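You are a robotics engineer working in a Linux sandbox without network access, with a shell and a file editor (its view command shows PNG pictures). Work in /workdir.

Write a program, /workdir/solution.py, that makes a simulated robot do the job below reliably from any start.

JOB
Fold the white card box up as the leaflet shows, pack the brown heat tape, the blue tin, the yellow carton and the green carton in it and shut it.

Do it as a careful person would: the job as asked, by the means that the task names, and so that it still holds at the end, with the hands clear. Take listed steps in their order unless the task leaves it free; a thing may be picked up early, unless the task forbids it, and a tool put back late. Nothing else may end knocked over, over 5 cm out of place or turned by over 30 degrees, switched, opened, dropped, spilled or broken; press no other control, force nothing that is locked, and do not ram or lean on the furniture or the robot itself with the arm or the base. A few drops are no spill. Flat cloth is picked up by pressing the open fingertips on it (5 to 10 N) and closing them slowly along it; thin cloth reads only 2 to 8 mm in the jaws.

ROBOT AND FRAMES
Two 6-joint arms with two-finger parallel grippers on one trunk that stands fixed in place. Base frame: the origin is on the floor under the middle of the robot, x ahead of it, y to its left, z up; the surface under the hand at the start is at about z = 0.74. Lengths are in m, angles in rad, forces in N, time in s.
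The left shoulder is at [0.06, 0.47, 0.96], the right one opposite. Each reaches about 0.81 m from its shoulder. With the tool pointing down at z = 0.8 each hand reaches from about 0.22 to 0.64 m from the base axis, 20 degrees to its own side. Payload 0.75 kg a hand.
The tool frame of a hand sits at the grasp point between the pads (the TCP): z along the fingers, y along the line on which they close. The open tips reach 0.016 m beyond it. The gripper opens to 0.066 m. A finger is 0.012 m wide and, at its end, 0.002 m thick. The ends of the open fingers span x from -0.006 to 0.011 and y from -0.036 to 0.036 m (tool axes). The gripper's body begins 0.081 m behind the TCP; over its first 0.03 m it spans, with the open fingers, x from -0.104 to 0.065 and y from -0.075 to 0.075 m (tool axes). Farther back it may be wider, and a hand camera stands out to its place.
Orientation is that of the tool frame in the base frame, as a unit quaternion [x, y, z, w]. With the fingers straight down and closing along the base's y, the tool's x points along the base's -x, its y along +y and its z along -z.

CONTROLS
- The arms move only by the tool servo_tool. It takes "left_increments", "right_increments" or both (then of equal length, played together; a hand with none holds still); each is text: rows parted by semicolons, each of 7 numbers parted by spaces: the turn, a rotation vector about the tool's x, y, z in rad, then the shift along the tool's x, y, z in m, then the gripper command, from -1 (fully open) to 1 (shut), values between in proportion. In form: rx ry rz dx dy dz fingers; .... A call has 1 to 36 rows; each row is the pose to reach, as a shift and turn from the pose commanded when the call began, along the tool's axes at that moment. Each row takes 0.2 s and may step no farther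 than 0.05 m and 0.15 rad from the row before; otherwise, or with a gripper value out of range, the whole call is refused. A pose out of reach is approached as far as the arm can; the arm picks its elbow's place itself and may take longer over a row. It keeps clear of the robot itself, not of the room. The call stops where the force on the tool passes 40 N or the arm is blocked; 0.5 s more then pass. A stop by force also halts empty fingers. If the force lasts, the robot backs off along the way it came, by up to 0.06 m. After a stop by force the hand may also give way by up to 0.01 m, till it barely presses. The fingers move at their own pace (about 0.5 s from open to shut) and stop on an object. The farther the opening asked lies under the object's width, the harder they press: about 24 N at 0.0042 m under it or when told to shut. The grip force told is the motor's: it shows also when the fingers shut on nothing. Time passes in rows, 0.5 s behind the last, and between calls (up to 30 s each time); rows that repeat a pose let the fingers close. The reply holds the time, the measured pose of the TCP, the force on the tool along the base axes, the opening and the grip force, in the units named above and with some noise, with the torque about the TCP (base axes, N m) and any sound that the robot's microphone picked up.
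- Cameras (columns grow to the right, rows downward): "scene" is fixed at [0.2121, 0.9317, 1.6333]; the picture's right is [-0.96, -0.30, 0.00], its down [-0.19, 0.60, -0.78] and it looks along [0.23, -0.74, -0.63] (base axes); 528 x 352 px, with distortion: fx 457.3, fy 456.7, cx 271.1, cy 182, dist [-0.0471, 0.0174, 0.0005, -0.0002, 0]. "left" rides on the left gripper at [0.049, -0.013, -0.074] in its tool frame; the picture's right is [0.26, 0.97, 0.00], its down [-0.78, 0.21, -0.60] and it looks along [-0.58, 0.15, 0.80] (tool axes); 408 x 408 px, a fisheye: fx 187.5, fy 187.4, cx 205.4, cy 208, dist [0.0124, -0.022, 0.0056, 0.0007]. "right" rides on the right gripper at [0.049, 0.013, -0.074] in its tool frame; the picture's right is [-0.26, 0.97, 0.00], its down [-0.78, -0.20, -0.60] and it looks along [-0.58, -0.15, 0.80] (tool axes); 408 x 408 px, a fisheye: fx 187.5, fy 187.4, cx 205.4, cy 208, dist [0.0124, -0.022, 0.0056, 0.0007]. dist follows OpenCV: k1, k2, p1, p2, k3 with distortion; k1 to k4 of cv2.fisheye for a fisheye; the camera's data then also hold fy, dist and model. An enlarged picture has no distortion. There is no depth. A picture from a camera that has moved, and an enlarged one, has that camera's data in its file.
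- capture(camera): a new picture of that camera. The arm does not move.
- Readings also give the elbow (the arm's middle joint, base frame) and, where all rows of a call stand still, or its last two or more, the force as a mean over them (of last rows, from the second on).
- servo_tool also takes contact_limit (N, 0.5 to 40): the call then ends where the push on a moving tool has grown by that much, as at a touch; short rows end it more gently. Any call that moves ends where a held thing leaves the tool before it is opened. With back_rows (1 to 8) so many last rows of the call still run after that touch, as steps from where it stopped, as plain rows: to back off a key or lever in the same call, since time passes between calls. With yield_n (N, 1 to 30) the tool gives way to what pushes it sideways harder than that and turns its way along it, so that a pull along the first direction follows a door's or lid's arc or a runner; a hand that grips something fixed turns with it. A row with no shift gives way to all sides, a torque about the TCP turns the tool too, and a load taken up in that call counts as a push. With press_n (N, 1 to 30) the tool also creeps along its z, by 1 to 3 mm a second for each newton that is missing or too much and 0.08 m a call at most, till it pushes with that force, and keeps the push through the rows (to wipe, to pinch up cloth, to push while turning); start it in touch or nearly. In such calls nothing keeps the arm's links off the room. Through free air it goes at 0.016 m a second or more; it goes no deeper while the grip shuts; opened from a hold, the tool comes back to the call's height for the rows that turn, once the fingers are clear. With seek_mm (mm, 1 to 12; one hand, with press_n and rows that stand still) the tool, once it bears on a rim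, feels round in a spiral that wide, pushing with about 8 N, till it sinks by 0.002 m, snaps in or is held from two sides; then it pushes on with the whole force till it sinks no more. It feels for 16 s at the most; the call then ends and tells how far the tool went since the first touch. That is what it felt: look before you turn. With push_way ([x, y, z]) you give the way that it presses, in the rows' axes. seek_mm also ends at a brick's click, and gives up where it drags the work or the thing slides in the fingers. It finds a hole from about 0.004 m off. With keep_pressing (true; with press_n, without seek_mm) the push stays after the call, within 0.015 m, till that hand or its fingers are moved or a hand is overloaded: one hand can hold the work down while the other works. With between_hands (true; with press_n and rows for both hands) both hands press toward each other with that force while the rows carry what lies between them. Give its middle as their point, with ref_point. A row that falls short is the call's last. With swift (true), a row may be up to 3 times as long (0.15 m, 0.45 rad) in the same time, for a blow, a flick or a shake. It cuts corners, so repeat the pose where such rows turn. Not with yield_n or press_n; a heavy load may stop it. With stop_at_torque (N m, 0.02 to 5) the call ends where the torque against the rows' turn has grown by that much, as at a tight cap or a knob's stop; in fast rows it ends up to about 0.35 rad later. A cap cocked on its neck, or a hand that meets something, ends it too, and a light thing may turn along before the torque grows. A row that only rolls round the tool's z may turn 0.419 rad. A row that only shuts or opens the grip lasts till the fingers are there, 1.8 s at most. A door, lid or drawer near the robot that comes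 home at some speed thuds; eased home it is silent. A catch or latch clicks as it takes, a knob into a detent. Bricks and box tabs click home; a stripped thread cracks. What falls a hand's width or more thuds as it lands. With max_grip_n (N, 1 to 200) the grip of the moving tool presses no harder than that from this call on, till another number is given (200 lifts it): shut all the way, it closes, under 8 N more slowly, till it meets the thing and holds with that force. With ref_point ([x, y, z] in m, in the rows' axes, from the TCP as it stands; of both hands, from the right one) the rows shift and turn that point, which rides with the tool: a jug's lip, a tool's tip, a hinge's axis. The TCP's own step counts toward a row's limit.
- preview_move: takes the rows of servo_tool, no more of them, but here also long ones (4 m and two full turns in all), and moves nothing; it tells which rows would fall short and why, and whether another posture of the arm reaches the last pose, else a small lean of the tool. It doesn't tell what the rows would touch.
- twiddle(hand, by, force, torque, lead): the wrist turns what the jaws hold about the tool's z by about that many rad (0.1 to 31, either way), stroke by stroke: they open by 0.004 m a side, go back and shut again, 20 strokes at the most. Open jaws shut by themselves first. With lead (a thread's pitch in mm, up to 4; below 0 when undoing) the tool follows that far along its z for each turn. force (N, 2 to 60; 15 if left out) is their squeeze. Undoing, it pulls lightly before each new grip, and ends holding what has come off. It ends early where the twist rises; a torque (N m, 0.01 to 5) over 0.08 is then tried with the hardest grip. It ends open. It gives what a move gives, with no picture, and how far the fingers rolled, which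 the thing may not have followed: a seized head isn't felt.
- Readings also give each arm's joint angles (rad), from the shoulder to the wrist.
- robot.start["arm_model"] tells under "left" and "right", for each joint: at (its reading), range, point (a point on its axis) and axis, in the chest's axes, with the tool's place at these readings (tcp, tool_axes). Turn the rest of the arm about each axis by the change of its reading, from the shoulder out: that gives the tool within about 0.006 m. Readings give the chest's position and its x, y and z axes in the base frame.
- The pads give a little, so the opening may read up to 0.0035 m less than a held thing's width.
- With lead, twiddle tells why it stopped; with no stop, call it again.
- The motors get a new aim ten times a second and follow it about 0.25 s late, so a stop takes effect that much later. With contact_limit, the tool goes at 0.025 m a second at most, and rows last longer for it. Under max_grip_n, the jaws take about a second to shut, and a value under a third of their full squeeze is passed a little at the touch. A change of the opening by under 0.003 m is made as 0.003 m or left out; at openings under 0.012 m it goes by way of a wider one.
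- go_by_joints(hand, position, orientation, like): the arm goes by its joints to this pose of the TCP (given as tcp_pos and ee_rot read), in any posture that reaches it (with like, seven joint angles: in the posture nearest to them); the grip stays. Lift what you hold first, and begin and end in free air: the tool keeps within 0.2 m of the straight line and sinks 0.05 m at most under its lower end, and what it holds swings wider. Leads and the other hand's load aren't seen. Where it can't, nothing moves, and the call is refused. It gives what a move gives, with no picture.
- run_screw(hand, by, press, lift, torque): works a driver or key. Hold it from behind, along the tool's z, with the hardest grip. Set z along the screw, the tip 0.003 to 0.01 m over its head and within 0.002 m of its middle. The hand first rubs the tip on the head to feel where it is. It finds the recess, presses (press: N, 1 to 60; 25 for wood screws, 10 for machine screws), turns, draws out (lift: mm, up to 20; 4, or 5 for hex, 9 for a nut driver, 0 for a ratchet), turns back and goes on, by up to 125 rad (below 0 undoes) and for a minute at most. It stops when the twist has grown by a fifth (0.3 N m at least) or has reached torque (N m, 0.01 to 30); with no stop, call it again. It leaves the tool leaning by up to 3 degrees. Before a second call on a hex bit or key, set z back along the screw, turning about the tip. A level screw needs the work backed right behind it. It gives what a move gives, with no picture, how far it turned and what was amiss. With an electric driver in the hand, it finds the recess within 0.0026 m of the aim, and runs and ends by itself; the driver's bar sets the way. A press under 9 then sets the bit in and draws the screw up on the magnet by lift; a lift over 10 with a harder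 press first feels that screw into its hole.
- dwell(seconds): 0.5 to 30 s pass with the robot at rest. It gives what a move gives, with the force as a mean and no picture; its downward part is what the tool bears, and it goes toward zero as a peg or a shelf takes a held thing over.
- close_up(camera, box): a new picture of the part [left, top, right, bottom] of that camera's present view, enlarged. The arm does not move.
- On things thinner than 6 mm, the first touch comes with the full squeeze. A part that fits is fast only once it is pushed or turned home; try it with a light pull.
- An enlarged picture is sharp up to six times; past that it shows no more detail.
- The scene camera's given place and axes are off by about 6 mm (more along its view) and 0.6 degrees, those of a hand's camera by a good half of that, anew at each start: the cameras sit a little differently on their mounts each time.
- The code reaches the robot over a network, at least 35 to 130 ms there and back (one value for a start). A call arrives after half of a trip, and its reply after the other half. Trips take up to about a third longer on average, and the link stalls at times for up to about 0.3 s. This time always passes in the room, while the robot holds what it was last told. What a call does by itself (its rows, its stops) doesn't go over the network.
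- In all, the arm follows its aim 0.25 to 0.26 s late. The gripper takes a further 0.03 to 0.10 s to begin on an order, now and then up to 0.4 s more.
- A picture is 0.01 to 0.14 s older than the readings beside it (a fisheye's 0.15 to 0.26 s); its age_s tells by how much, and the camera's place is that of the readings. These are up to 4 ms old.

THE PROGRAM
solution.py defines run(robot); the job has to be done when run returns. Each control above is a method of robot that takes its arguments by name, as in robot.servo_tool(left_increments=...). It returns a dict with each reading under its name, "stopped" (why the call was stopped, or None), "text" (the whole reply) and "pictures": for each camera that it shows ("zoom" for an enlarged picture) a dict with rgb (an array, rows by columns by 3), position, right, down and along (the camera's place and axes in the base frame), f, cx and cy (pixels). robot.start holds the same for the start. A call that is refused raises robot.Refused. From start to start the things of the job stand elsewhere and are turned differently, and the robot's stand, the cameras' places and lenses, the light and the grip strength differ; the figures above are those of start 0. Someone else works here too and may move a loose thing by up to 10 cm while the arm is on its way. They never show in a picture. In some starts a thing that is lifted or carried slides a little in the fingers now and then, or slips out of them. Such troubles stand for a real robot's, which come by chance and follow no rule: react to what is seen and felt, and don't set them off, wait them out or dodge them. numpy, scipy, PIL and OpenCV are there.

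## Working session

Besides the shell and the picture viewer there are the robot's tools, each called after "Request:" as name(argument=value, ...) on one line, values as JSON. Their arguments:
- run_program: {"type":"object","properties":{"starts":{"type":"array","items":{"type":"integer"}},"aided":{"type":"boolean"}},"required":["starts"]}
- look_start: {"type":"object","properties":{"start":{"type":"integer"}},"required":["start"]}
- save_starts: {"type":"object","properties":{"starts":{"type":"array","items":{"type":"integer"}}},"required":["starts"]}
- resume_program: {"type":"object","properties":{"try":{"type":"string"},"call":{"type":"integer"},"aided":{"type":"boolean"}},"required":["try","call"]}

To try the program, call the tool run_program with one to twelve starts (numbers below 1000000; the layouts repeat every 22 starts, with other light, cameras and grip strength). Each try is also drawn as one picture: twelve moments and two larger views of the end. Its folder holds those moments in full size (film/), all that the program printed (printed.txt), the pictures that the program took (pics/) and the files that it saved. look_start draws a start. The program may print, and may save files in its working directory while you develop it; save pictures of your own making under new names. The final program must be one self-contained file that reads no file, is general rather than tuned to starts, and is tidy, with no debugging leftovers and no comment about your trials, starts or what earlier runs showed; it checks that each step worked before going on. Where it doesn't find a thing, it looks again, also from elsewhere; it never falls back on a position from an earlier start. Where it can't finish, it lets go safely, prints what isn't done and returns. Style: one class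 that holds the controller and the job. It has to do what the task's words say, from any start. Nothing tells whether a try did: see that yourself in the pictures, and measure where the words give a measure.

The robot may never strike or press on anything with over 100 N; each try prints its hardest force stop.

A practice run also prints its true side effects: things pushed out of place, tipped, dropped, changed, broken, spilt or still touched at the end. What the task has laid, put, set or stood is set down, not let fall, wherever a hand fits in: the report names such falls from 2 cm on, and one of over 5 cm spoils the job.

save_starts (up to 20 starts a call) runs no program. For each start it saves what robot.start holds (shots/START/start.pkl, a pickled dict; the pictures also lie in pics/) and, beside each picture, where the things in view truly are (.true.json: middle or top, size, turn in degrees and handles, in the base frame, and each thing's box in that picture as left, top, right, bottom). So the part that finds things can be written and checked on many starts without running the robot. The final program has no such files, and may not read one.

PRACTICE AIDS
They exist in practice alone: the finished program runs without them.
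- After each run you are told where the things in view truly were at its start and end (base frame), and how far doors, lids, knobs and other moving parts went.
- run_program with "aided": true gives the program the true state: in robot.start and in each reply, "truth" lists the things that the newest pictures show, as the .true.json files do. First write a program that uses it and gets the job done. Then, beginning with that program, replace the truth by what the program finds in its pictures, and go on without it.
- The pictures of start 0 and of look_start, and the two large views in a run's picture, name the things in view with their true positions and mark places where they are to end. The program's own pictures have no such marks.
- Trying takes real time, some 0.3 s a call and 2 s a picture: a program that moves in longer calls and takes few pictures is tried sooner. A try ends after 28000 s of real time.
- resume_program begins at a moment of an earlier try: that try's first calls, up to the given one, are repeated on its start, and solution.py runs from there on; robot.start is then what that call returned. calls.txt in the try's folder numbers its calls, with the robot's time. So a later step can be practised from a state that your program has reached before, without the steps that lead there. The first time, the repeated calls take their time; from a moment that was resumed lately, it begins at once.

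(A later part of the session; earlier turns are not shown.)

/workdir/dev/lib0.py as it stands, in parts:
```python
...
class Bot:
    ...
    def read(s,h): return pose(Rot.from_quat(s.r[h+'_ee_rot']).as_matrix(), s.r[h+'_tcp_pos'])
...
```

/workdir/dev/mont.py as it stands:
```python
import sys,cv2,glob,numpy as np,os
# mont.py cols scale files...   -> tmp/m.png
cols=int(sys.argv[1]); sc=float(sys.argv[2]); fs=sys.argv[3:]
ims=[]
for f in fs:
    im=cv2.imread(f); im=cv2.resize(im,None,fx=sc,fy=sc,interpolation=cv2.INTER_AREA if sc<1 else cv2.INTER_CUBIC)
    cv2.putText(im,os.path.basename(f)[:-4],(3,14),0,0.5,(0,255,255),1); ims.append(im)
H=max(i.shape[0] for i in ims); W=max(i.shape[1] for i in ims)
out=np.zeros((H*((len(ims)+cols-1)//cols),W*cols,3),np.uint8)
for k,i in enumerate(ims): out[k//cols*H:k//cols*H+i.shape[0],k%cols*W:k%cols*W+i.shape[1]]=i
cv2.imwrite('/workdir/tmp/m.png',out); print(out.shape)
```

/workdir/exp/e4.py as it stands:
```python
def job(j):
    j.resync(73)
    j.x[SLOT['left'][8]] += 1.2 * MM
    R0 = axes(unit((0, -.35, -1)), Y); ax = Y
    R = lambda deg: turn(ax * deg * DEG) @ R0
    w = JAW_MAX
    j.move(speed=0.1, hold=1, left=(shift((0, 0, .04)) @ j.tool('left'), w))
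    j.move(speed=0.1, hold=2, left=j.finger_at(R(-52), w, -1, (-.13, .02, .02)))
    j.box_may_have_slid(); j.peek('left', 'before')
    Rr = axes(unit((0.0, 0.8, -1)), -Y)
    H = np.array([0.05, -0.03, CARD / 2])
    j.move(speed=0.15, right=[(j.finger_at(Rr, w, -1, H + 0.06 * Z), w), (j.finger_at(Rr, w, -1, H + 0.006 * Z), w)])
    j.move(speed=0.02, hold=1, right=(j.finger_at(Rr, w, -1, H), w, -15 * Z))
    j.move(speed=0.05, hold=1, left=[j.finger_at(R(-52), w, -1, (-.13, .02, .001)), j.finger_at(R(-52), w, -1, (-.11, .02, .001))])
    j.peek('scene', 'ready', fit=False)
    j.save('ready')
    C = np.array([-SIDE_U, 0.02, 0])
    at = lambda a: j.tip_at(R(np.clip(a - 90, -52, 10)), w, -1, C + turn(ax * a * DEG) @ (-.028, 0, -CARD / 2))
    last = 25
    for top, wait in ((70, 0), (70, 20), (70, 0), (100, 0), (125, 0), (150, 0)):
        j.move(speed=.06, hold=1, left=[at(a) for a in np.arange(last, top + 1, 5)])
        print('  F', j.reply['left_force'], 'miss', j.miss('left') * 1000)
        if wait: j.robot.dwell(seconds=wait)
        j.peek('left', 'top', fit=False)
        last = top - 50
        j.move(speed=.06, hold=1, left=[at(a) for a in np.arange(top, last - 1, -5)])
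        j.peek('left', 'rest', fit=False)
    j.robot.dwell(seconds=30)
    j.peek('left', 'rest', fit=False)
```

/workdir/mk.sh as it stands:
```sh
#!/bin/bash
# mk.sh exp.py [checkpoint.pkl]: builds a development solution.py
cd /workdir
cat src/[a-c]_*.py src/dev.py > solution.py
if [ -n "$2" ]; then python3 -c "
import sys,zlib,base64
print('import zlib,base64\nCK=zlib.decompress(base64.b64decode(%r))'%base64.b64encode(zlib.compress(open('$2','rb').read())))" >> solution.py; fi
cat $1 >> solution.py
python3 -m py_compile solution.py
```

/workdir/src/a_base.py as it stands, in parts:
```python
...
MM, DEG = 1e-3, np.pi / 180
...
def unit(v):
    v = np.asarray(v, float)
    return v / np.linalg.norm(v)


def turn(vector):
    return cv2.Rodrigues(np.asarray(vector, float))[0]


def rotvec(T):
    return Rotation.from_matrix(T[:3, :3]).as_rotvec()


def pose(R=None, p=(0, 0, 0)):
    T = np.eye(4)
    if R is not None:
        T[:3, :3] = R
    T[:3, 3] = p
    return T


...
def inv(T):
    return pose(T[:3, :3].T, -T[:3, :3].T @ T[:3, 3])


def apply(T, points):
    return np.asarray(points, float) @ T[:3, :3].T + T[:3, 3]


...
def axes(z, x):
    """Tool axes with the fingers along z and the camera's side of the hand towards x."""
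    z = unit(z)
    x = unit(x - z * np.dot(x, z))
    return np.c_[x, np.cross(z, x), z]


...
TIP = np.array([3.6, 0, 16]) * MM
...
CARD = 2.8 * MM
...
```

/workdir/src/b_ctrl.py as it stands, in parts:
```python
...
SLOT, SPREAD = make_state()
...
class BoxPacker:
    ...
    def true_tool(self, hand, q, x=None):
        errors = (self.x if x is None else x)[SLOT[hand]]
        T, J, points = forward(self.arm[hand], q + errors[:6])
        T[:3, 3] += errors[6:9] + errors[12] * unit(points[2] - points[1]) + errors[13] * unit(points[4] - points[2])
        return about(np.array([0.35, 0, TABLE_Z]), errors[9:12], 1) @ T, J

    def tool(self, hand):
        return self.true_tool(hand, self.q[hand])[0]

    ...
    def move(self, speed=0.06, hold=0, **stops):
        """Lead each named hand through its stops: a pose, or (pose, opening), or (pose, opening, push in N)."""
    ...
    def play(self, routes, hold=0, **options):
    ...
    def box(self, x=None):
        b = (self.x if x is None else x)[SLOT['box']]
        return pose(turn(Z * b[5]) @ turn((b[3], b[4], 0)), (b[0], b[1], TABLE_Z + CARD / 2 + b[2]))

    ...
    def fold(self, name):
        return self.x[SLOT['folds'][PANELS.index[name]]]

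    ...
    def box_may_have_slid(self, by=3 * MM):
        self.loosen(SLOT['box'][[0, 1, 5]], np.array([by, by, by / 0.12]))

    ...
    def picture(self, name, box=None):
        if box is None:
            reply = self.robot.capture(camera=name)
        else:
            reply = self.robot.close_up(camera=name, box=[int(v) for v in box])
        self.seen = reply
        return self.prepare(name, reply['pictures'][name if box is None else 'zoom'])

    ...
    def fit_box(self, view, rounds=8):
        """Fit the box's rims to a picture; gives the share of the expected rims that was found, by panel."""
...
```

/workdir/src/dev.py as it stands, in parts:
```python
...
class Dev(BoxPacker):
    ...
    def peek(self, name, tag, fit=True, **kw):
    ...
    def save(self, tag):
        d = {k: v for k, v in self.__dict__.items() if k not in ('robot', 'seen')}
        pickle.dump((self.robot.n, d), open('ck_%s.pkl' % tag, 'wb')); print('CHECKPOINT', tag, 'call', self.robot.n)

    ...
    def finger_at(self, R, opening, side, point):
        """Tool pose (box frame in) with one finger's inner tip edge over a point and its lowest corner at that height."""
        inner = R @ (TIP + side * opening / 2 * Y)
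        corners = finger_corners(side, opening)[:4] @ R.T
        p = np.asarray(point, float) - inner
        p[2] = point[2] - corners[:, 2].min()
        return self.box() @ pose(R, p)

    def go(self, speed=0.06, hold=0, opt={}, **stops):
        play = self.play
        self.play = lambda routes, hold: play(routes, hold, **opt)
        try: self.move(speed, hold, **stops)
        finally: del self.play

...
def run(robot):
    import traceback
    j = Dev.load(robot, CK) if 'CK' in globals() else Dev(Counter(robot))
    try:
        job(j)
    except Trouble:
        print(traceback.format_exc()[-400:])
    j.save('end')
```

View /workdir/tmp/m.png

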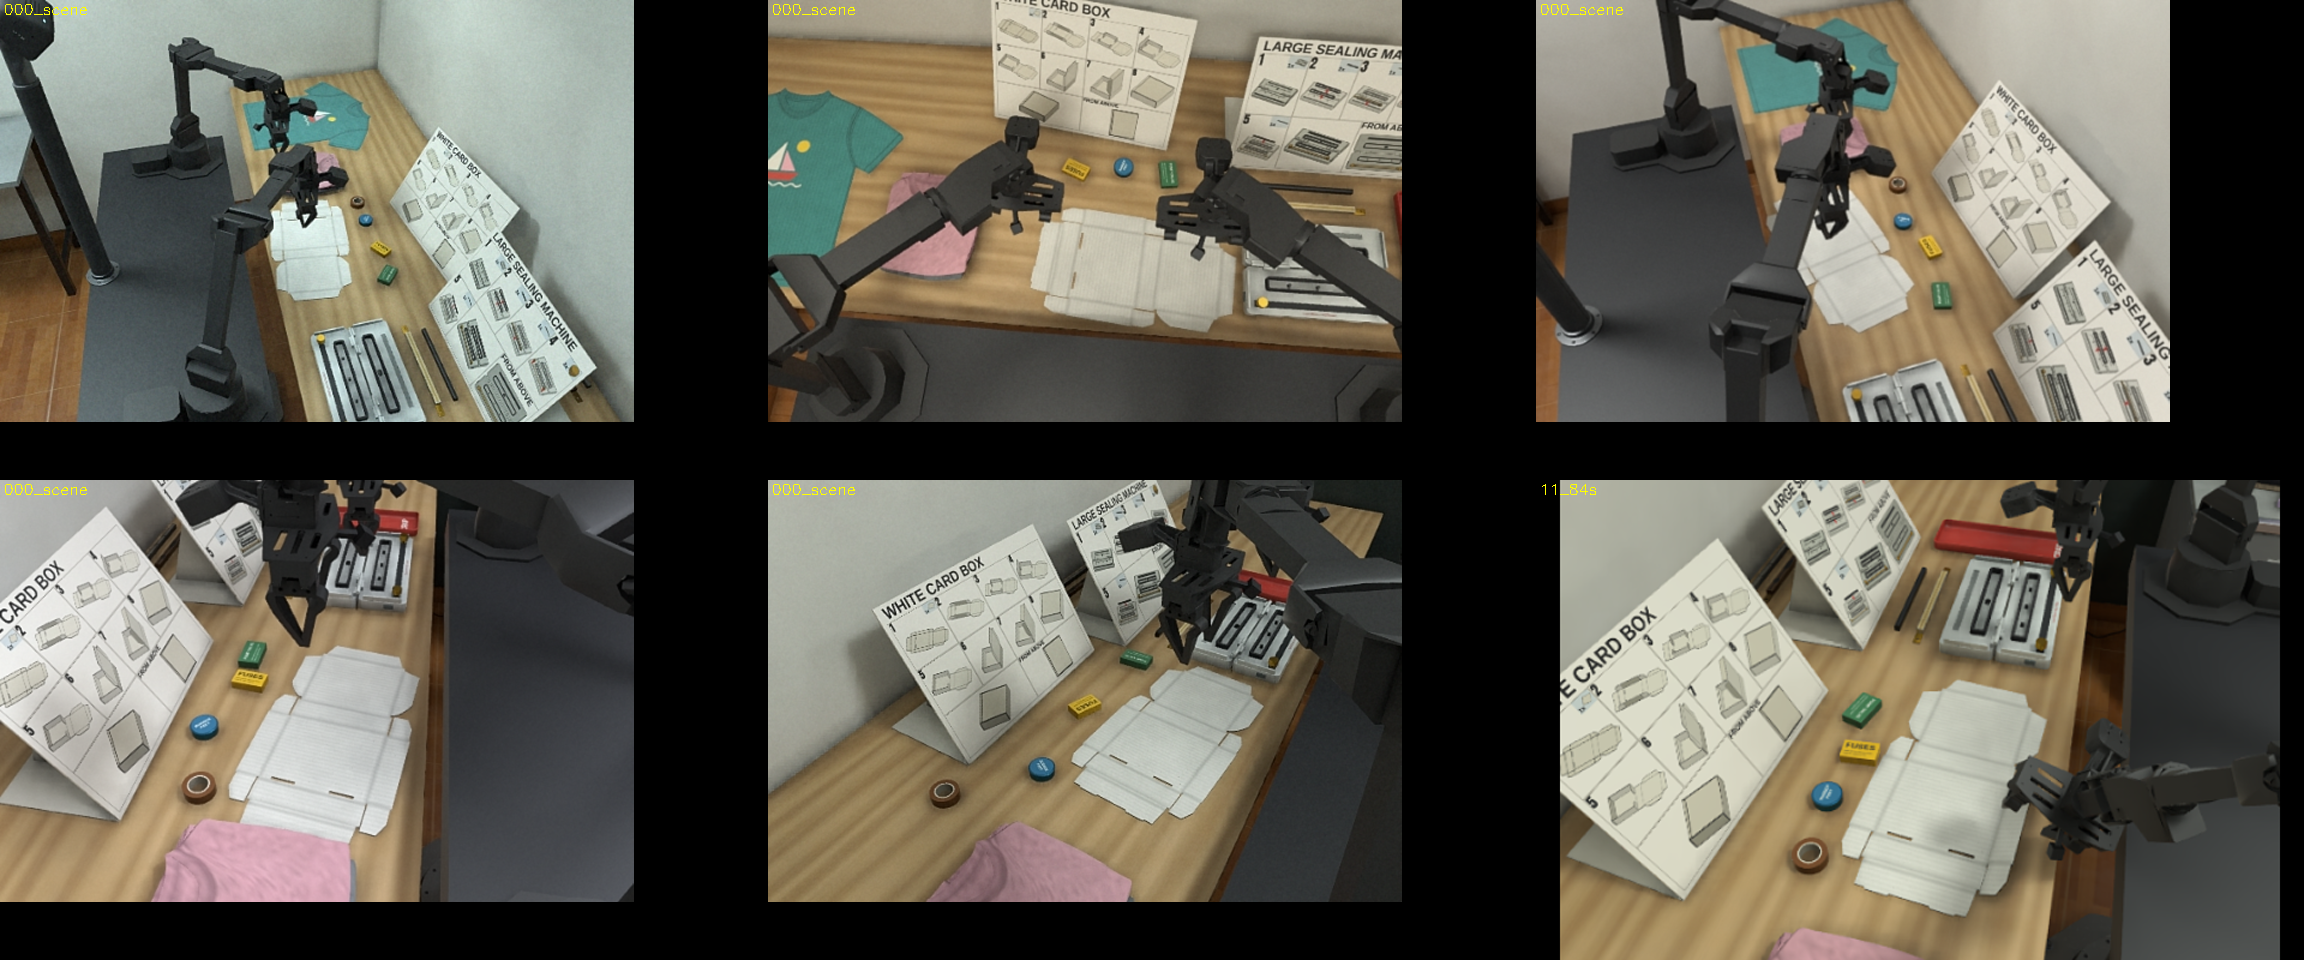

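```bash
cd /workdir && sed -i 's/R(-52)/R(-35)/g; s/np.clip(a - 90, -52, 10)/np.clip(a - 90, -35, 10)/; s/(-.11, .02, .001)/(-.12, .02, .001)/; s/last = 25/last = 15/' exp/e4.py && python3 - <<'E'
s=open('/workdir/exp/e4.py').read()
s=s.replace("C + turn(ax * a * DEG) @ (-.028, 0, -CARD / 2))","C + turn(ax * a * DEG) @ (-.028, 0, -CARD / 2 - max(0, 55 - a) * 0.19 * MM))")
s=s.replace("last = 15","last = 20")
open('/workdir/exp/e4.py','w').write(s)
E
./mk.sh exp/e4.py runs/016_start7/ck_lift.pkl
```

```text
(no output)
```

Request:
resume_program(try="018_start7", call=73, aided=true)

```text
start 7: the program ran to its end; ended at 84 s after 2 calls; force stops 0; side effects: none; picture: runs/020_start7/film.png
truly, at the start (base frame, m): white card box middle [0.401, 0.051, 0.741], turned 175.0 degrees; brown heat tape middle [0.572, 0.182, 0.748], turned -19.0 degrees; white card box inside top [0.401, 0.05, 0.743], turned 175.0 degrees; blue tin middle [0.584, 0.081, 0.748], turned -91.0 degrees; yellow carton middle [0.565, -0.011, 0.748], turned -175.0 degrees; green carton middle [0.591, -0.101, 0.748], turned 74.0 degrees; white card box right lid wing middle [0.295, -0.119, 0.741], turned to 0.0 degrees (shut 90.0, open 0.0); white card box lid middle [0.386, -0.124, 0.741], turned to 0.0 degrees (shut 90.0, open 0.0); white card box lid flap middle [0.379, -0.205, 0.741], turned to 0.0 degrees (shut 90.0, open 0.0); white card box right back ear middle [0.293, -0.03, 0.741], turned to 0.0 degrees (shut 90.0, open 0.0); white card box back wall middle [0.393, -0.039, 0.741], turned to -0.0 degrees (shut 90.0, open 0.0); brass thumb nut middle [0.325, -0.313, 0.773], turned -90.0 degrees; white card box right front ear middle [0.309, 0.151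, 0.741], turned to 0.0 degrees (shut 90.0, open 0.0); white card box left lid wing middle [0.476, -0.135, 0.741], turned to 0.0 degrees (shut 90.0, open 0.0); white card box wall top middle [0.411, 0.164, 0.741], turned to 0.0 degrees (shut 90.0, open 0.0); white card box front wall middle [0.409, 0.142, 0.741], turned to -0.0 degrees (shut 90.0, open 0.0)
truly, at the end (base frame, m): white card box middle [0.416, 0.057, 0.742], turned 176.0 degrees; brown heat tape middle [0.572, 0.182, 0.748], turned -19.0 degrees; white card box inside top [0.416, 0.055, 0.743], turned 176.0 degrees; blue tin middle [0.584, 0.081, 0.748], turned -91.0 degrees; yellow carton middle [0.565, -0.011, 0.748], turned -175.0 degrees; green carton middle [0.591, -0.101, 0.748], turned 74.0 degrees; white card box right side middle [0.318, 0.064, 0.75], turned to 26.0 degrees (shut 90.0, open 0.0); white card box right front ear middle [0.325, 0.156, 0.75], turned to -0.0 degrees (shut 90.0, open 0.0); white card box right back ear middle [0.312, -0.025, 0.75], turned to 0.1 degrees (shut 90.0, open 0.0); white card box front wall middle [0.423, 0.148, 0.742], turned to -0.2 degrees (shut 90.0, open 0.0); white card box wall top middle [0.425, 0.17, 0.742], turned to -0.0 degrees (shut 90.0, open 0.0); white card box back wall middle [0.41, -0.033, 0.741], turned to 0.1 degrees (shut 90.0, open 0.0); white card box inner wall middle [0.426, 0.192, 0.742], turned to -0.0 degrees (shut 90.0, open 0.0); brass thumb nut middle [0.325, -0.313, 0.773], turned -90.0 degrees; white card box right lid wing middle [0.312, -0.114, 0.742], turned to 0.0 degrees (shut 90.0, open 0.0); white card box left side middle [0.517, 0.05, 0.742], turned to 0.0 degrees (shut 90.0, open 0.0)
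truly, parts that move: white card box right lid wing turns from 90 (shut) to 0 (open) degrees: 0 at the start, 0 to 0 on the way, 0 at the end; white card box lid turns from 90 (shut) to 0 (open) degrees: 0 at the start, 0 to 0 on the way, 0 at the end; white card box lid flap turns from 90 (shut) to 0 (open) degrees: 0 at the start, 0 to 0 on the way, 0 at the end; white card box right back ear turns from 90 (shut) to 0 (open) degrees: 0 at the start, 0 to 0.1 on the way, 0.1 at the end; white card box back wall turns from 90 (shut) to 0 (open) degrees: -0 at the start, -0 to 1.9 on the way, 0.1 at the end; white card box right front ear turns from 90 (shut) to 0 (open) degrees: 0 at the start, 0 to 0 on the way, -0 at the end; white card box left lid wing turns from 90 (shut) to 0 (open) degrees: 0 at the start, 0 to 0 on the way, 0 at the end; white card box wall top turns from 90 (shut) to 0 (open) degrees: 0 at the start, 0 to 0 on the way, -0 at the end
  #75 left hand out of reach, approached as far as the arm can: row 13 (row 13: the arm would meet the robot's body; short by 0.004 m and 0.105 rad)
t: {self.reply["stopped"] or self.reply["text"][:300]}')
<run_path>.Trouble: a move was cut short: time_s: 84.3
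left_tcp_pos: [0.284, 0.0753, 0.7957]
left_ee_rot: [0.756, 0.582, 0.048, 0.297]
left_force: [0.7, 0.0, 2.8]
left_ft_torque: [-0.03, 0.11, -0.06]
left_grip_width: 0.0645
left_grip_force: 0.0
left_joint angles: [1.152, 0.428, 0.0, 2.121, -1.482, 0.225, 0.737]
left_elbow: [0.1329, 0.307, 1

CHECKPOINT end call 75
```

```bash
cd /workdir && cat > exp/e5.py <<'E'
import re
def job(j):
    h = 'left'
    def probe(poses):
        rows = [inv(j.aim[h]) @ P for P in poses]
        t = j.robot.preview_move(left_increments='; '.join(' '.join('%.6f' % v for v in (*rotvec(D), *D[:3, 3], -1)) for D in rows))['text']
        return t
    j.move(speed=0.2, hold=1, left=pose(axes(-Z, Y), (0.3, 0.2, 0.92)))
    first = True
    for name, R in (('jaws x', axes(-Z, Y)), ('cam +x side to robot', axes(-Z, -X)), ('dummy to robot', axes(-Z, X)), ('roll30', turn(Y * -30 * DEG) @ axes(-Z, Y))):
        out = []
        for z in (0.70, 0.74, 0.76, 0.78, 0.80, 0.82, 0.84, 0.86):
            xs = 0.32 - 0.005 * np.arange(35)
            t = probe([pose(R, (0.36, 0.15, 0.9))] + [pose(R, (x, 0.15, z)) for x in xs])
            if first: print(t); first = False
            m = re.search(r'rows? (\d+)', t)
            out.append('%.2f:%s' % (z, '%.3f' % xs[int(m.group(1)) - 2] + ('b' if 'body' in t else '?') if m and 'short' in t else '-'))
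        print(name, *out)
E
./mk.sh exp/e5.py
```

```text
(no output)
```

Request:
run_program(starts=[7])

```text
start 7: the program ran to its end; ended at 8 s after 33 calls; force stops 0; side effects: none; picture: runs/021_start7/film.png
truly, at the start (base frame, m): white card box middle [0.401, 0.051, 0.741], turned 175.0 degrees; brown heat tape middle [0.572, 0.182, 0.748], turned -19.0 degrees; white card box inside top [0.401, 0.05, 0.743], turned 175.0 degrees; blue tin middle [0.584, 0.081, 0.748], turned -91.0 degrees; yellow carton middle [0.565, -0.011, 0.748], turned -175.0 degrees; green carton middle [0.591, -0.101, 0.748], turned 74.0 degrees; white card box right lid wing middle [0.295, -0.119, 0.741], turned to 0.0 degrees (shut 90.0, open 0.0); white card box lid middle [0.386, -0.124, 0.741], turned to 0.0 degrees (shut 90.0, open 0.0); white card box lid flap middle [0.379, -0.205, 0.741], turned to 0.0 degrees (shut 90.0, open 0.0); white card box right back ear middle [0.293, -0.03, 0.741], turned to 0.0 degrees (shut 90.0, open 0.0); white card box back wall middle [0.393, -0.039, 0.741], turned to -0.0 degrees (shut 90.0, open 0.0); brass thumb nut middle [0.325, -0.313, 0.773], turned -90.0 degrees; white card box right front ear middle [0.309, 0.151, 0.741], turned to 0.0 degrees (shut 90.0, open 0.0); white card box left lid wing middle [0.476, -0.135, 0.741], turned to 0.0 degrees (shut 90.0, open 0.0); white card box wall top middle [0.411, 0.164, 0.741], turned to 0.0 degrees (shut 90.0, open 0.0); white card box front wall middle [0.409, 0.142, 0.741], turned to -0.0 degrees (shut 90.0, open 0.0)
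truly, at the end (base frame, m): white card box middle [0.401, 0.051, 0.741], turned 175.0 degrees; brown heat tape middle [0.572, 0.182, 0.748], turned -19.0 degrees; white card box inside top [0.401, 0.05, 0.743], turned 175.0 degrees; blue tin middle [0.584, 0.081, 0.748], turned -91.0 degrees; yellow carton middle [0.565, -0.011, 0.748], turned -175.0 degrees; green carton middle [0.591, -0.101, 0.748], turned 74.0 degrees; white card box right front ear middle [0.309, 0.151, 0.741], turned to 0.0 degrees (shut 90.0, open 0.0); white card box inner wall middle [0.413, 0.186, 0.741], turned to 0.0 degrees (shut 90.0, open 0.0); white card box wall top middle [0.411, 0.164, 0.741], turned to 0.0 degrees (shut 90.0, open 0.0); white card box front wall middle [0.409, 0.142, 0.741], turned to -0.0 degrees (shut 90.0, open 0.0); white card box right side middle [0.301, 0.06, 0.741], turned to 0.0 degrees (shut 90.0, open 0.0); white card box left front ear middle [0.509, 0.134, 0.741], turned to 0.0 degrees (shut 90.0, open 0.0); folded pink t-shirt middle [0.451, 0.394, 0.771], turned -89.0 degrees; white card box right back ear middle [0.293, -0.03, 0.741], turned to 0.0 degrees (shut 90.0, open 0.0); folded grey t-shirt middle [0.448, 0.397, 0.75], turned -91.0 degrees; white card box right lid wing middle [0.295, -0.119, 0.741], turned to 0.0 degrees (shut 90.0, open 0.0)
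truly, parts that move: white card box right lid wing turns from 90 (shut) to 0 (open) degrees: 0 at the start, 0 to 0 on the way, 0 at the end; white card box lid turns from 90 (shut) to 0 (open) degrees: 0 at the start, 0 to 0 on the way, 0 at the end; white card box lid flap turns from 90 (shut) to 0 (open) degrees: 0 at the start, 0 to 0 on the way, 0 at the end; white card box right back ear turns from 90 (shut) to 0 (open) degrees: 0 at the start, 0 to 0 on the way, 0 at the end; white card box back wall turns from 90 (shut) to 0 (open) degrees: -0 at the start, -0 to -0 on the way, -0 at the end; white card box right front ear turns from 90 (shut) to 0 (open) degrees: 0 at the start, 0 to 0 on the way, 0 at the end; white card box left lid wing turns from 90 (shut) to 0 (open) degrees: 0 at the start, 0 to 0 on the way, 0 at the end; white card box wall top turns from 90 (shut) to 0 (open) degrees: 0 at the start, 0 to 0 on the way, 0 at the end
left hand would fall short: row 17, 18, 19, 20, 21, 22, 23, 24, 25, 26, 27, 28, 29, 30, 31, 32, 33, 34, 35, 36 (row 17: the arm would meet the robot's body; short by 0.004 m and 0.0 rad; no clear posture reaches the last pose from here)
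jaws x 0.70:0.245b 0.74:0.245b 0.76:0.230b 0.78:0.230b 0.80:0.225b 0.82:0.215b 0.84:0.205b 0.86:-
cam +x side to robot 0.70:0.235b 0.74:0.235b 0.76:0.225b 0.78:0.195b 0.80:0.185b 0.82:0.185b 0.84:0.180b 0.86:-
dummy to robot 0.70:0.285b 0.74:0.205b 0.76:0.195b 0.78:0.195b 0.80:0.190b 0.82:0.180b 0.84:0.170b 0.86:-
roll30 0.70:0.285b 0.74:0.285b 0.76:0.285b 0.78:0.285b 0.80:0.270b 0.82:0.240b 0.84:0.220b 0.86:0.190b
CHECKPOINT end call 33
```

```bash
cd /workdir
cat > exp/e6.py <<'E'
def job(j):
    h = 'left'
    R0 = axes(unit((0, -.35, -1)), Y); ax = Y
    R = lambda deg: turn(ax * deg * DEG) @ R0
    def say(tag, look=True):
        T = inv(j.box()) @ j.tool(h); r = j.reply
        print('  ', tag, 'roll %.1f' % (rotvec(T @ inv(pose(R0)))[1] / DEG), 'A', apply(T, TIP + j.opening[h] / 2 * Y) * 1000, 'w %.1f g %.1f' % (j.opening[h] * 1000, r['left_grip_force']), 'F', r['left_force'])
        if look: j.peek(h, 'lift', fit=False)
    j.x[SLOT['left'][8]] += 1.2 * MM
    press = -16 * Z; W, d = 37 * MM, 7 * MM
    def width(r, th):
        P = np.array([W * np.cos(th * DEG) + .0014 * np.sin(th * DEG) + d, W * np.sin(th * DEG) - .0014 * np.cos(th * DEG) - .0014])
        y, z = P @ (np.cos(r * DEG), np.sin(r * DEG)), P @ (-np.sin(r * DEG), np.cos(r * DEG))
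        return y - .095 * max(z, 0), z
    def follows(r, th0):
        ths = np.arange(0, r + 90, .5)
        return ths[np.argmin([abs(width(r, t)[1] - width(-2.5, th0)[1]) for t in ths])]
    E = np.array([-0.1186, 0, -CARD / 2]); w = W + d
    j.move(speed=.08, hold=1, left=(j.finger_at(R(-7), w, -1, E + (-.004, 0, .003)), w))
    j.move(speed=.02, hold=1, left=[(j.finger_at(R(-7), w, -1, E + (-.004, 0, 0)), w), (j.finger_at(R(-7), w, -1, E + (.002, 0, 0)), w)])
    j.move(speed=.03, hold=1, left=(j.finger_at(R(-2.5), w, -1, E + (.002, 0, .0005)), w, press))
    j.box_may_have_slid(); j.peek(h, 'pressed'); say('pressed', False)
    A = apply(inv(j.box()) @ j.true_tool(h, j.plan[h])[0], TIP + w / 2 * Y); A[2] = CARD / 2
    stop = lambda r, w, less=0: (j.finger_at(R(r), w, 1, A), max(w - less, 0), press)
    th0 = 0
    for stage in (1, 2):
        j.go(speed=.03, hold=2, opt=dict(max_grip_n=10), left=stop(-2.5, width(-2.5, th0)[0], 6 * MM)); say('squeezed')
        j.move(speed=.08, hold=1, left=[stop(r, width(r, follows(r, th0))[0], 6 * MM) for r in range(0, 36, 5)]); say('top, expected %.0f' % follows(35, th0))
        w = width(35, follows(35, th0))[0]
        j.move(speed=.08, hold=1, left=[stop(34, w + 4 * MM), stop(-2.5, 46 * MM)]); say('rest')
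        th0 = j.fold('side-') / DEG
    j.save('ratcheted')
    for w in (30, 20, 10):
        j.move(speed=.03, hold=1, left=stop(-2.5 + (40 - w) * .2, w * MM)); say('closing')
    for top in (15, 25, 35):
        j.move(speed=.08, hold=1, left=stop(top, 10 * MM)); say('over')
        j.move(speed=.08, hold=1, left=stop(top - 38, 16 * MM)); say('rest')
E
./mk.sh exp/e6.py runs/011_start7/ck_cal.pkl
```

```text
(no output)
```

Request:
resume_program(try="011_start7", call=15, aided=true)

```text
start 7: the program ran to its end; ended at 54 s after 25 calls; force stops 1, the hardest at 53 N; side effects: none; picture: runs/022_start7/film.png
truly, at the start (base frame, m): white card box middle [0.401, 0.051, 0.741], turned 175.0 degrees; brown heat tape middle [0.572, 0.182, 0.748], turned -19.0 degrees; white card box inside top [0.401, 0.05, 0.743], turned 175.0 degrees; blue tin middle [0.584, 0.081, 0.748], turned -91.0 degrees; yellow carton middle [0.565, -0.011, 0.748], turned -175.0 degrees; green carton middle [0.591, -0.101, 0.748], turned 74.0 degrees; white card box right lid wing middle [0.295, -0.119, 0.741], turned to 0.0 degrees (shut 90.0, open 0.0); white card box lid middle [0.386, -0.124, 0.741], turned to 0.0 degrees (shut 90.0, open 0.0); white card box lid flap middle [0.379, -0.205, 0.741], turned to 0.0 degrees (shut 90.0, open 0.0); white card box right back ear middle [0.293, -0.03, 0.741], turned to 0.0 degrees (shut 90.0, open 0.0); white card box back wall middle [0.393, -0.039, 0.741], turned to -0.0 degrees (shut 90.0, open 0.0); brass thumb nut middle [0.325, -0.313, 0.773], turned -90.0 degrees; white card box right front ear middle [0.309, 0.151, 0.741], turned to 0.0 degrees (shut 90.0, open 0.0); white card box left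 lid wing middle [0.476, -0.135, 0.741], turned to 0.0 degrees (shut 90.0, open 0.0); white card box wall top middle [0.411, 0.164, 0.741], turned to 0.0 degrees (shut 90.0, open 0.0); white card box front wall middle [0.409, 0.142, 0.741], turned to -0.0 degrees (shut 90.0, open 0.0)
truly, at the end (base frame, m): white card box middle [0.408, 0.045, 0.741], turned 173.0 degrees; brown heat tape middle [0.572, 0.182, 0.748], turned -19.0 degrees; white card box inside top [0.408, 0.044, 0.743], turned 173.0 degrees; blue tin middle [0.584, 0.081, 0.748], turned -91.0 degrees; yellow carton middle [0.565, -0.011, 0.748], turned -175.0 degrees; green carton middle [0.591, -0.101, 0.748], turned 74.0 degrees; white card box right side middle [0.309, 0.057, 0.746], turned to 14.5 degrees (shut 90.0, open 0.0); white card box right front ear middle [0.32, 0.148, 0.746], turned to 0.4 degrees (shut 90.0, open 0.0); white card box right back ear middle [0.299, -0.032, 0.746], turned to 0.1 degrees (shut 90.0, open 0.0); white card box front wall middle [0.419, 0.136, 0.742], turned to 0.2 degrees (shut 90.0, open 0.0); white card box back wall middle [0.398, -0.045, 0.742], turned to 0.1 degrees (shut 90.0, open 0.0); white card box wall top middle [0.421, 0.158, 0.742], turned to -0.0 degrees (shut 90.0, open 0.0); white card box inner wall middle [0.424, 0.18, 0.742], turned to -0.0 degrees (shut 90.0, open 0.0); white card box right lid wing middle [0.297, -0.122, 0.742], turned to 0.0 degrees (shut 90.0, open 0.0); brass thumb nut middle [0.325, -0.313, 0.773], turned -90.0 degrees; white card box left side middle [0.508, 0.034, 0.742], turned to 0.2 degrees (shut 90.0, open 0.0)
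truly, parts that move: white card box right lid wing turns from 90 (shut) to 0 (open) degrees: 0 at the start, 0 to 0 on the way, 0 at the end; white card box lid turns from 90 (shut) to 0 (open) degrees: 0 at the start, -0.2 to 0 on the way, -0.1 at the end; white card box lid flap turns from 90 (shut) to 0 (open) degrees: 0 at the start, 0 to 0 on the way, 0 at the end; white card box right back ear turns from 90 (shut) to 0 (open) degrees: 0 at the start, 0 to 0.1 on the way, 0.1 at the end; white card box back wall turns from 90 (shut) to 0 (open) degrees: -0 at the start, -0 to 0.2 on the way, 0.1 at the end; white card box right front ear turns from 90 (shut) to 0 (open) degrees: 0 at the start, 0 to 0.4 on the way, 0.4 at the end; white card box left lid wing turns from 90 (shut) to 0 (open) degrees: 0 at the start, 0 to 0 on the way, 0 at the end; white card box wall top turns from 90 (shut) to 0 (open) degrees: 0 at the start, 0 to 0 on the way, -0 at the end
 741.0] -6 tilt 0) | side- 3/T3
  #24 l tip [-100.3    1.0    1.7] miss [-3.0  2.1 -0.3] w 45.4/1N F [ 4.7 -4.5 11.2]
   rest roll -2.4 A [-77.7   0.6   2.7] w 45.4 g 0.6 F [4.2, -4.9, 11.2]
#25 lift box 402.1 50.6 -5.3 (T [404.0  51.0 741.0] -6 tilt 0) | side- 3/T3
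  #26 l tip [-98.7   1.3   1.9] miss [-2.4  2.4 -0.2] w 40.0/8N F [-6.6  5.7 22.8]
   squeezed roll -2.2 A [-78.7   0.9   2.7] w 40.0 g 8.5 F [-6.1, 6.3, 22.8]
#27 lift box 402.1 50.6 -5.3 (T [402.0  52.0 741.0] -6 tilt 0) | side- 3/T3
  #28 l tip [-93.0   1.8  12.7] miss [-1.8  2.9 -3.0] w 38.2/8N F [-10.1   6.9  24.8]
   top, expected 47 roll 33.3 A [-77.1   1.4   2.2] w 38.2 g 7.6 F [-9.5, 7.8, 24.8]
#29 lift box 402.1 50.6 -5.3 (T [403.0  52.0 741.0] -6 tilt 0) | side- 42/T42
  #30 l tip [-101.0    1.5    2.0] miss [-3.7  2.6 -0.0] w 45.1/0N F [ 4.0 -4.5 12.6]
   rest roll -2.3 A [-78.5   1.0   2.9] w 45.1 g 0.3 F [3.6, -4.8, 12.6]
#31 lift box 402.1 50.6 -5.3 (T [403.0  51.0 741.0] -6 tilt 0) | side- 17/T17
CHECKPOINT ratcheted call 31
  #32 l tip [-98.1   1.4   2.4] miss [-8.8  2.5 -0.5] w 38.5/10N F [-12.3  10.3  28.9]
   closing roll 0.2 A [-78.9   0.9   2.4] w 38.5 g 9.7 F [-11.3, 11.4, 28.9]
#33 lift box 402.1 50.6 -5.3 (T [402.0  52.0 741.0] -6 tilt 0) | side- 19/T19
  #34 l tip [-95.8   0.0   3.2] miss [-11.4   1.1  -0.2] w 38.5/9N F [-14.7  12.0  30.5]
   closing roll 2.6 A [-76.5  -0.5   2.3] w 38.5 g 9.1 F [-13.6, 13.3, 30.5]
#35 lift box 402.1 50.6 -5.3 (T [404.0  49.0 741.0] -6 tilt 0) | side- 21/T21
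  #36 l tip [-92.9  -1.4   3.8] miss [-13.6  -0.3   0.4] w 38.4/9N F [-14.4  10.9  29.6]
   closing roll 4.3 A [-73.8  -2.2   2.3] w 38.4 g 8.6 F [-13.4, 12.2, 29.6]
#37 lift box 402.1 50.6 -5.3 (T [406.0  47.0 741.0] -7 tilt 0) | side- 23/T23
  #38 l tip [-90.4  -2.3   7.1] miss [-11.2  -1.2   2.3] w 37.6/9N F [-15.4  10.8  30.4]
   over roll 15.1 A [-72.2  -3.1   2.2] w 37.6 g 8.8 F [-14.4, 12.2, 30.4]
#39 lift box 402.1 50.6 -5.3 (T [408.0  45.0 741.0] -7 tilt 0) | side- 35/T35
  #40 l tip [-96.8  -2.5   7.3] miss [-15.1  -1.4   7.6] w 34.9/0N F [-1.3  4.5  1.6]
 move
    self.play(routes, hold)
    ~~~~~~~~~^^^^^^^^^^^^^^
  File "solution.py", line 454, in play
    raise Trouble(f'a move was cut short: {self.reply["stopped"] or self.reply["text"][:300]}')
<run_path>.Trouble: a move was cut short: stopped in row 8 (left hand): the force on the tool passed its limit at 53 N (the readings are from after the stop); the commanded pose is now the measured one

CHECKPOINT end call 40
```

```bash
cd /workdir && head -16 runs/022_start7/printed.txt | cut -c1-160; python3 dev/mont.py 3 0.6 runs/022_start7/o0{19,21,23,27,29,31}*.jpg
```

```text
  #16 l tip [-100.4    0.1    6.3] miss [0.3 0.1 0.1] w 43.9/0N F [ 0.9 -2.0  3.4]
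  #17 l tip [-95.2  -0.3   4.0] miss [-0.4 -0.3  0.9] w 43.9/0N F [-6.3  6.4  4.3]
  #18 l tip [-95.8   0.4   2.1] miss [-1.2  0.4  0.4] w 44.1/0N F [-4.9  3.8 20.9]
#19 pressed box 402.1 50.6 -5.3 (T [403.0  51.0 741.0] -5 tilt 0) fit 0.94
   pressed roll -2.3 A [-75.5  -1.2   2.6] w 44.1 g 0.4 F [-4.6, 4.2, 20.9]
  #20 l tip [-98.8   1.0   2.0] miss [-2.4  2.1 -0.1] w 40.6/7N F [ 5.5 -9.1  9.3]
   squeezed roll -2.5 A [-78.5   0.7   2.9] w 40.6 g 7.4 F [4.6, -9.6, 9.3]
#21 lift box 402.1 50.6 -5.3 (T [403.0  52.0 741.0] -6 tilt 0)
  #22 l tip [-91.5   1.6  11.8] miss [-0.1  2.7 -4.0] w 34.5/0N F [-10.1   6.4  24.7]
   top, expected 44 roll 33.2 A [-77.1   1.4   2.3] w 34.5 g 0.0 F [-9.5, 7.3, 24.7]
#23 lift box 402.1 50.6 -5.3 (T [402.0  52.0 741.0] -6 tilt 0) | side- 3/T3
  #24 l tip [-100.3    1.0    1.7] miss [-3.0  2.1 -0.3] w 45.4/1N F [ 4.7 -4.5 11.2]
   rest roll -2.4 A [-77.7   0.6   2.7] w 45.4 g 0.6 F [4.2, -4.9, 11.2]
#25 lift box 402.1 50.6 -5.3 (T [404.0  51.0 741.0] -6 tilt 0) | side- 3/T3
  #26 l tip [-98.7   1.3   1.9] miss [-2.4  2.4 -0.2] w 40.0/8N F [-6.6  5.7 22.8]
   squeezed roll -2.2 A [-78.7   0.9   2.7] w 40.0 g 8.5 F [-6.1, 6.3, 22.8]
(980, 1470, 3)
```

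View /workdir/tmp/m.png

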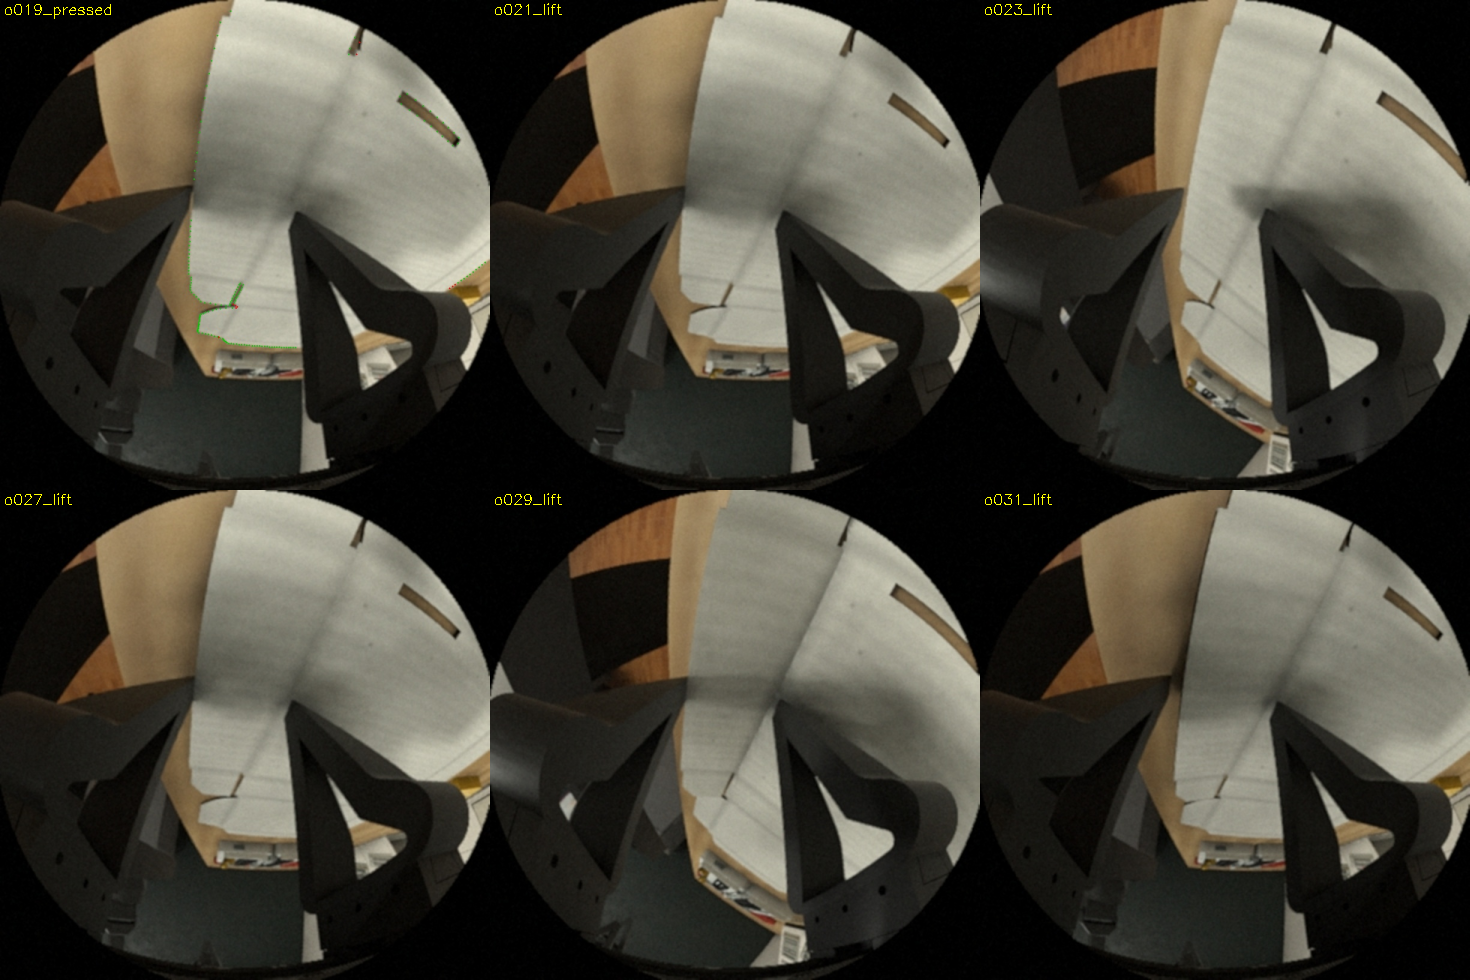

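```bash
cd /workdir && cat > exp/e7.py <<'E'
def job(j):
    h = 'left'
    R0 = axes(unit((0, -.35, -1)), Y); ax = Y
    R = lambda deg: turn(ax * deg * DEG) @ R0
    j.x[SLOT['left'][8]] += 0.6 * MM
    W, d = 37 * MM, 12 * MM
    E = np.array([-0.1186, 0, -CARD / 2]); w = W + d
    def engage(P):
        j.go(speed=.08, hold=2, opt=dict(max_grip_n=200), left=(j.finger_at(R(-7), w, -1, E + (-.006, 0, .01)), w))
        j.box_may_have_slid(); v = j.picture(h); j.fit_box(v)
        j.move(speed=.02, hold=1, left=[(j.finger_at(R(-7), w, -1, E + (-.003, 0, 0)), w), (j.finger_at(R(-7), w, -1, E + (.0015, 0, 0)), w)])
        j.move(speed=.03, hold=1, left=(j.finger_at(R(-2.5), w, -1, E + (.0015, 0, .0005)), w, -P * Z))
        A = apply(inv(j.box()) @ j.true_tool(h, j.plan[h])[0], TIP + w / 2 * Y); A[2] = CARD / 2
        return A
    def state(): return '%.1f/%.1fN' % (j.opening[h] * 1000, j.reply['left_grip_force'])
    for P in (10, 20):
        A = engage(P); out = [state()]
        for cap in (3, 5, 7, 9, 11, 13, 15, 18, 22):
            j.play({h: [(j.plan[h], w - 10 * MM, j.push[h])]}, 4, max_grip_n=cap)
            out.append('%d:%s' % (cap, state()))
            if j.opening[h] < w - 5 * MM: break
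        print('press', P, j.reply['left_force'], *out)
        j.move(speed=.05, hold=1, left=(j.finger_at(R(-2.5), w, 1, A + .006 * Z), w + 4 * MM))
    for cap in (3, 5, 7, 9):
        P = 22
        A = engage(P)
        j.play({h: [(j.plan[h], w - 10 * MM, j.push[h])]}, 4, max_grip_n=cap); out = [state()]
        try:
            for r in np.arange(0, 33, 3):
                j.move(speed=.04, hold=0, left=(j.finger_at(R(r), w - r * .1 * MM, 1, A), w - 10 * MM, -P * Z))
                out.append('%d:%s' % (r, state()))
                if j.opening[h] < w - 6 * MM: break
        except Trouble as e: out.append(str(e)[:70])
        print('cap', cap, *out)
        j.move(speed=.05, hold=2, left=(j.finger_at(R(r), w, 1, A + .003 * Z), w + 8 * MM))
        j.peek(h, 'after', fit=False)
        if j.fold('side-') > 2 * DEG: break
E
./mk.sh exp/e7.py runs/011_start7/ck_cal.pkl && sed -i "s/j = Dev.load(robot, CK) if 'CK' in globals() else Dev(Counter(robot))/j = Dev.load(robot, CK) if 'CK' in globals() else Dev(Counter(robot)); j.verbose = False/" src/dev.py && ./mk.sh exp/e7.py runs/011_start7/ck_cal.pkl
```

```text
(no output)
```

Request:
resume_program(try="011_start7", call=15, aided=true)

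```text
start 7: the program ran to its end; ended at 97 s after 38 calls; force stops 1, the hardest at 40 N; side effects: spares box is still touched; picture: runs/023_start7/film.png
truly, at the start (base frame, m): white card box middle [0.401, 0.051, 0.741], turned 175.0 degrees; brown heat tape middle [0.572, 0.182, 0.748], turned -19.0 degrees; white card box inside top [0.401, 0.05, 0.743], turned 175.0 degrees; blue tin middle [0.584, 0.081, 0.748], turned -91.0 degrees; yellow carton middle [0.565, -0.011, 0.748], turned -175.0 degrees; green carton middle [0.591, -0.101, 0.748], turned 74.0 degrees; white card box right lid wing middle [0.295, -0.119, 0.741], turned to 0.0 degrees (shut 90.0, open 0.0); white card box lid middle [0.386, -0.124, 0.741], turned to 0.0 degrees (shut 90.0, open 0.0); white card box lid flap middle [0.379, -0.205, 0.741], turned to 0.0 degrees (shut 90.0, open 0.0); white card box right back ear middle [0.293, -0.03, 0.741], turned to 0.0 degrees (shut 90.0, open 0.0); white card box back wall middle [0.393, -0.039, 0.741], turned to -0.0 degrees (shut 90.0, open 0.0); brass thumb nut middle [0.325, -0.313, 0.773], turned -90.0 degrees; white card box right front ear middle [0.309, 0.151, 0.741], turned to 0.0 degrees (shut 90.0, open 0.0); white card box left lid wing middle [0.476, -0.135, 0.741], turned to 0.0 degrees (shut 90.0, open 0.0); white card box wall top middle [0.411, 0.164, 0.741], turned to 0.0 degrees (shut 90.0, open 0.0); white card box front wall middle [0.409, 0.142, 0.741], turned to -0.0 degrees (shut 90.0, open 0.0)
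truly, at the end (base frame, m): white card box middle [0.412, 0.047, 0.741], turned 174.0 degrees; brown heat tape middle [0.572, 0.182, 0.748], turned -19.0 degrees; white card box inside top [0.412, 0.045, 0.743], turned 174.0 degrees; blue tin middle [0.584, 0.081, 0.748], turned -91.0 degrees; yellow carton middle [0.565, -0.011, 0.748], turned -175.0 degrees; green carton middle [0.591, -0.101, 0.748], turned 74.0 degrees; white card box right side middle [0.312, 0.057, 0.742], turned to 0.5 degrees (shut 90.0, open 0.0); white card box right front ear middle [0.321, 0.149, 0.742], turned to 0.0 degrees (shut 90.0, open 0.0); white card box right back ear middle [0.303, -0.032, 0.742], turned to 0.5 degrees (shut 90.0, open 0.0); white card box front wall middle [0.421, 0.137, 0.742], turned to 0.2 degrees (shut 90.0, open 0.0); white card box back wall middle [0.403, -0.043, 0.741], turned to 0.0 degrees (shut 90.0, open 0.0); white card box wall top middle [0.423, 0.16, 0.742], turned to -0.0 degrees (shut 90.0, open 0.0); white card box inner wall middle [0.426, 0.182, 0.742], turned to -0.0 degrees (shut 90.0, open 0.0); white card box right lid wing middle [0.303, -0.121, 0.742], turned to 0.2 degrees (shut 90.0, open 0.0); brass thumb nut middle [0.325, -0.313, 0.773], turned -90.0 degrees; white card box left side middle [0.512, 0.037, 0.741], turned to 0.0 degrees (shut 90.0, open 0.0)
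truly, parts that move: white card box right lid wing turns from 90 (shut) to 0 (open) degrees: 0 at the start, 0 to 0.3 on the way, 0.2 at the end; white card box lid turns from 90 (shut) to 0 (open) degrees: 0 at the start, 0 to 0 on the way, 0 at the end; white card box lid flap turns from 90 (shut) to 0 (open) degrees: 0 at the start, 0 to 0 on the way, 0 at the end; white card box right back ear turns from 90 (shut) to 0 (open) degrees: 0 at the start, 0 to 0.5 on the way, 0.5 at the end; white card box back wall turns from 90 (shut) to 0 (open) degrees: -0 at the start, -0 to 0.1 on the way, 0 at the end; white card box right front ear turns from 90 (shut) to 0 (open) degrees: 0 at the start, 0 to 0 on the way, 0 at the end; white card box left lid wing turns from 90 (shut) to 0 (open) degrees: 0 at the start, 0 to 0 on the way, 0 at the end; white card box wall top turns from 90 (shut) to 0 (open) degrees: 0 at the start, 0 to 0 on the way, -0 at the end
press 10 [-0.6, -0.1, 14.2] 48.8/0.1N 3:47.3/4.1N 5:47.3/3.8N 7:47.3/6.3N 9:47.1/9.2N 11:46.9/10.0N 13:46.6/11.6N 15:44.4/13.7N 18:44.4/13.4N 22:44.2/13.3N
press 20 [-1.4, 0.4, 23.2] 49.3/0.0N 3:47.9/4.9N 5:47.9/4.4N 7:47.9/4.9N 9:47.7/9.7N 11:47.5/10.1N 13:47.5/12.8N 15:47.5/12.8N 18:47.4/15.6N 22:47.3/19.4N
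cap 3 47.9/4.9N 0:47.9/4.8N 3:47.5/4.4N 6:47.5/3.8N 9:39.4/0.1N
 move
    self.play(routes, hold)
    ~~~~~~~~~^^^^^^^^^^^^^^
  File "solution.py", line 454, in play
    raise Trouble(f'a move was cut short: {self.reply["stopped"] or self.reply["text"][:300]}')
<run_path>.Trouble: a move was cut short: stopped in row 2 (left hand): the force on the tool passed its limit at 40 N (the readings are from after the stop); the commanded pose is now the measured one

CHECKPOINT end call 53
```

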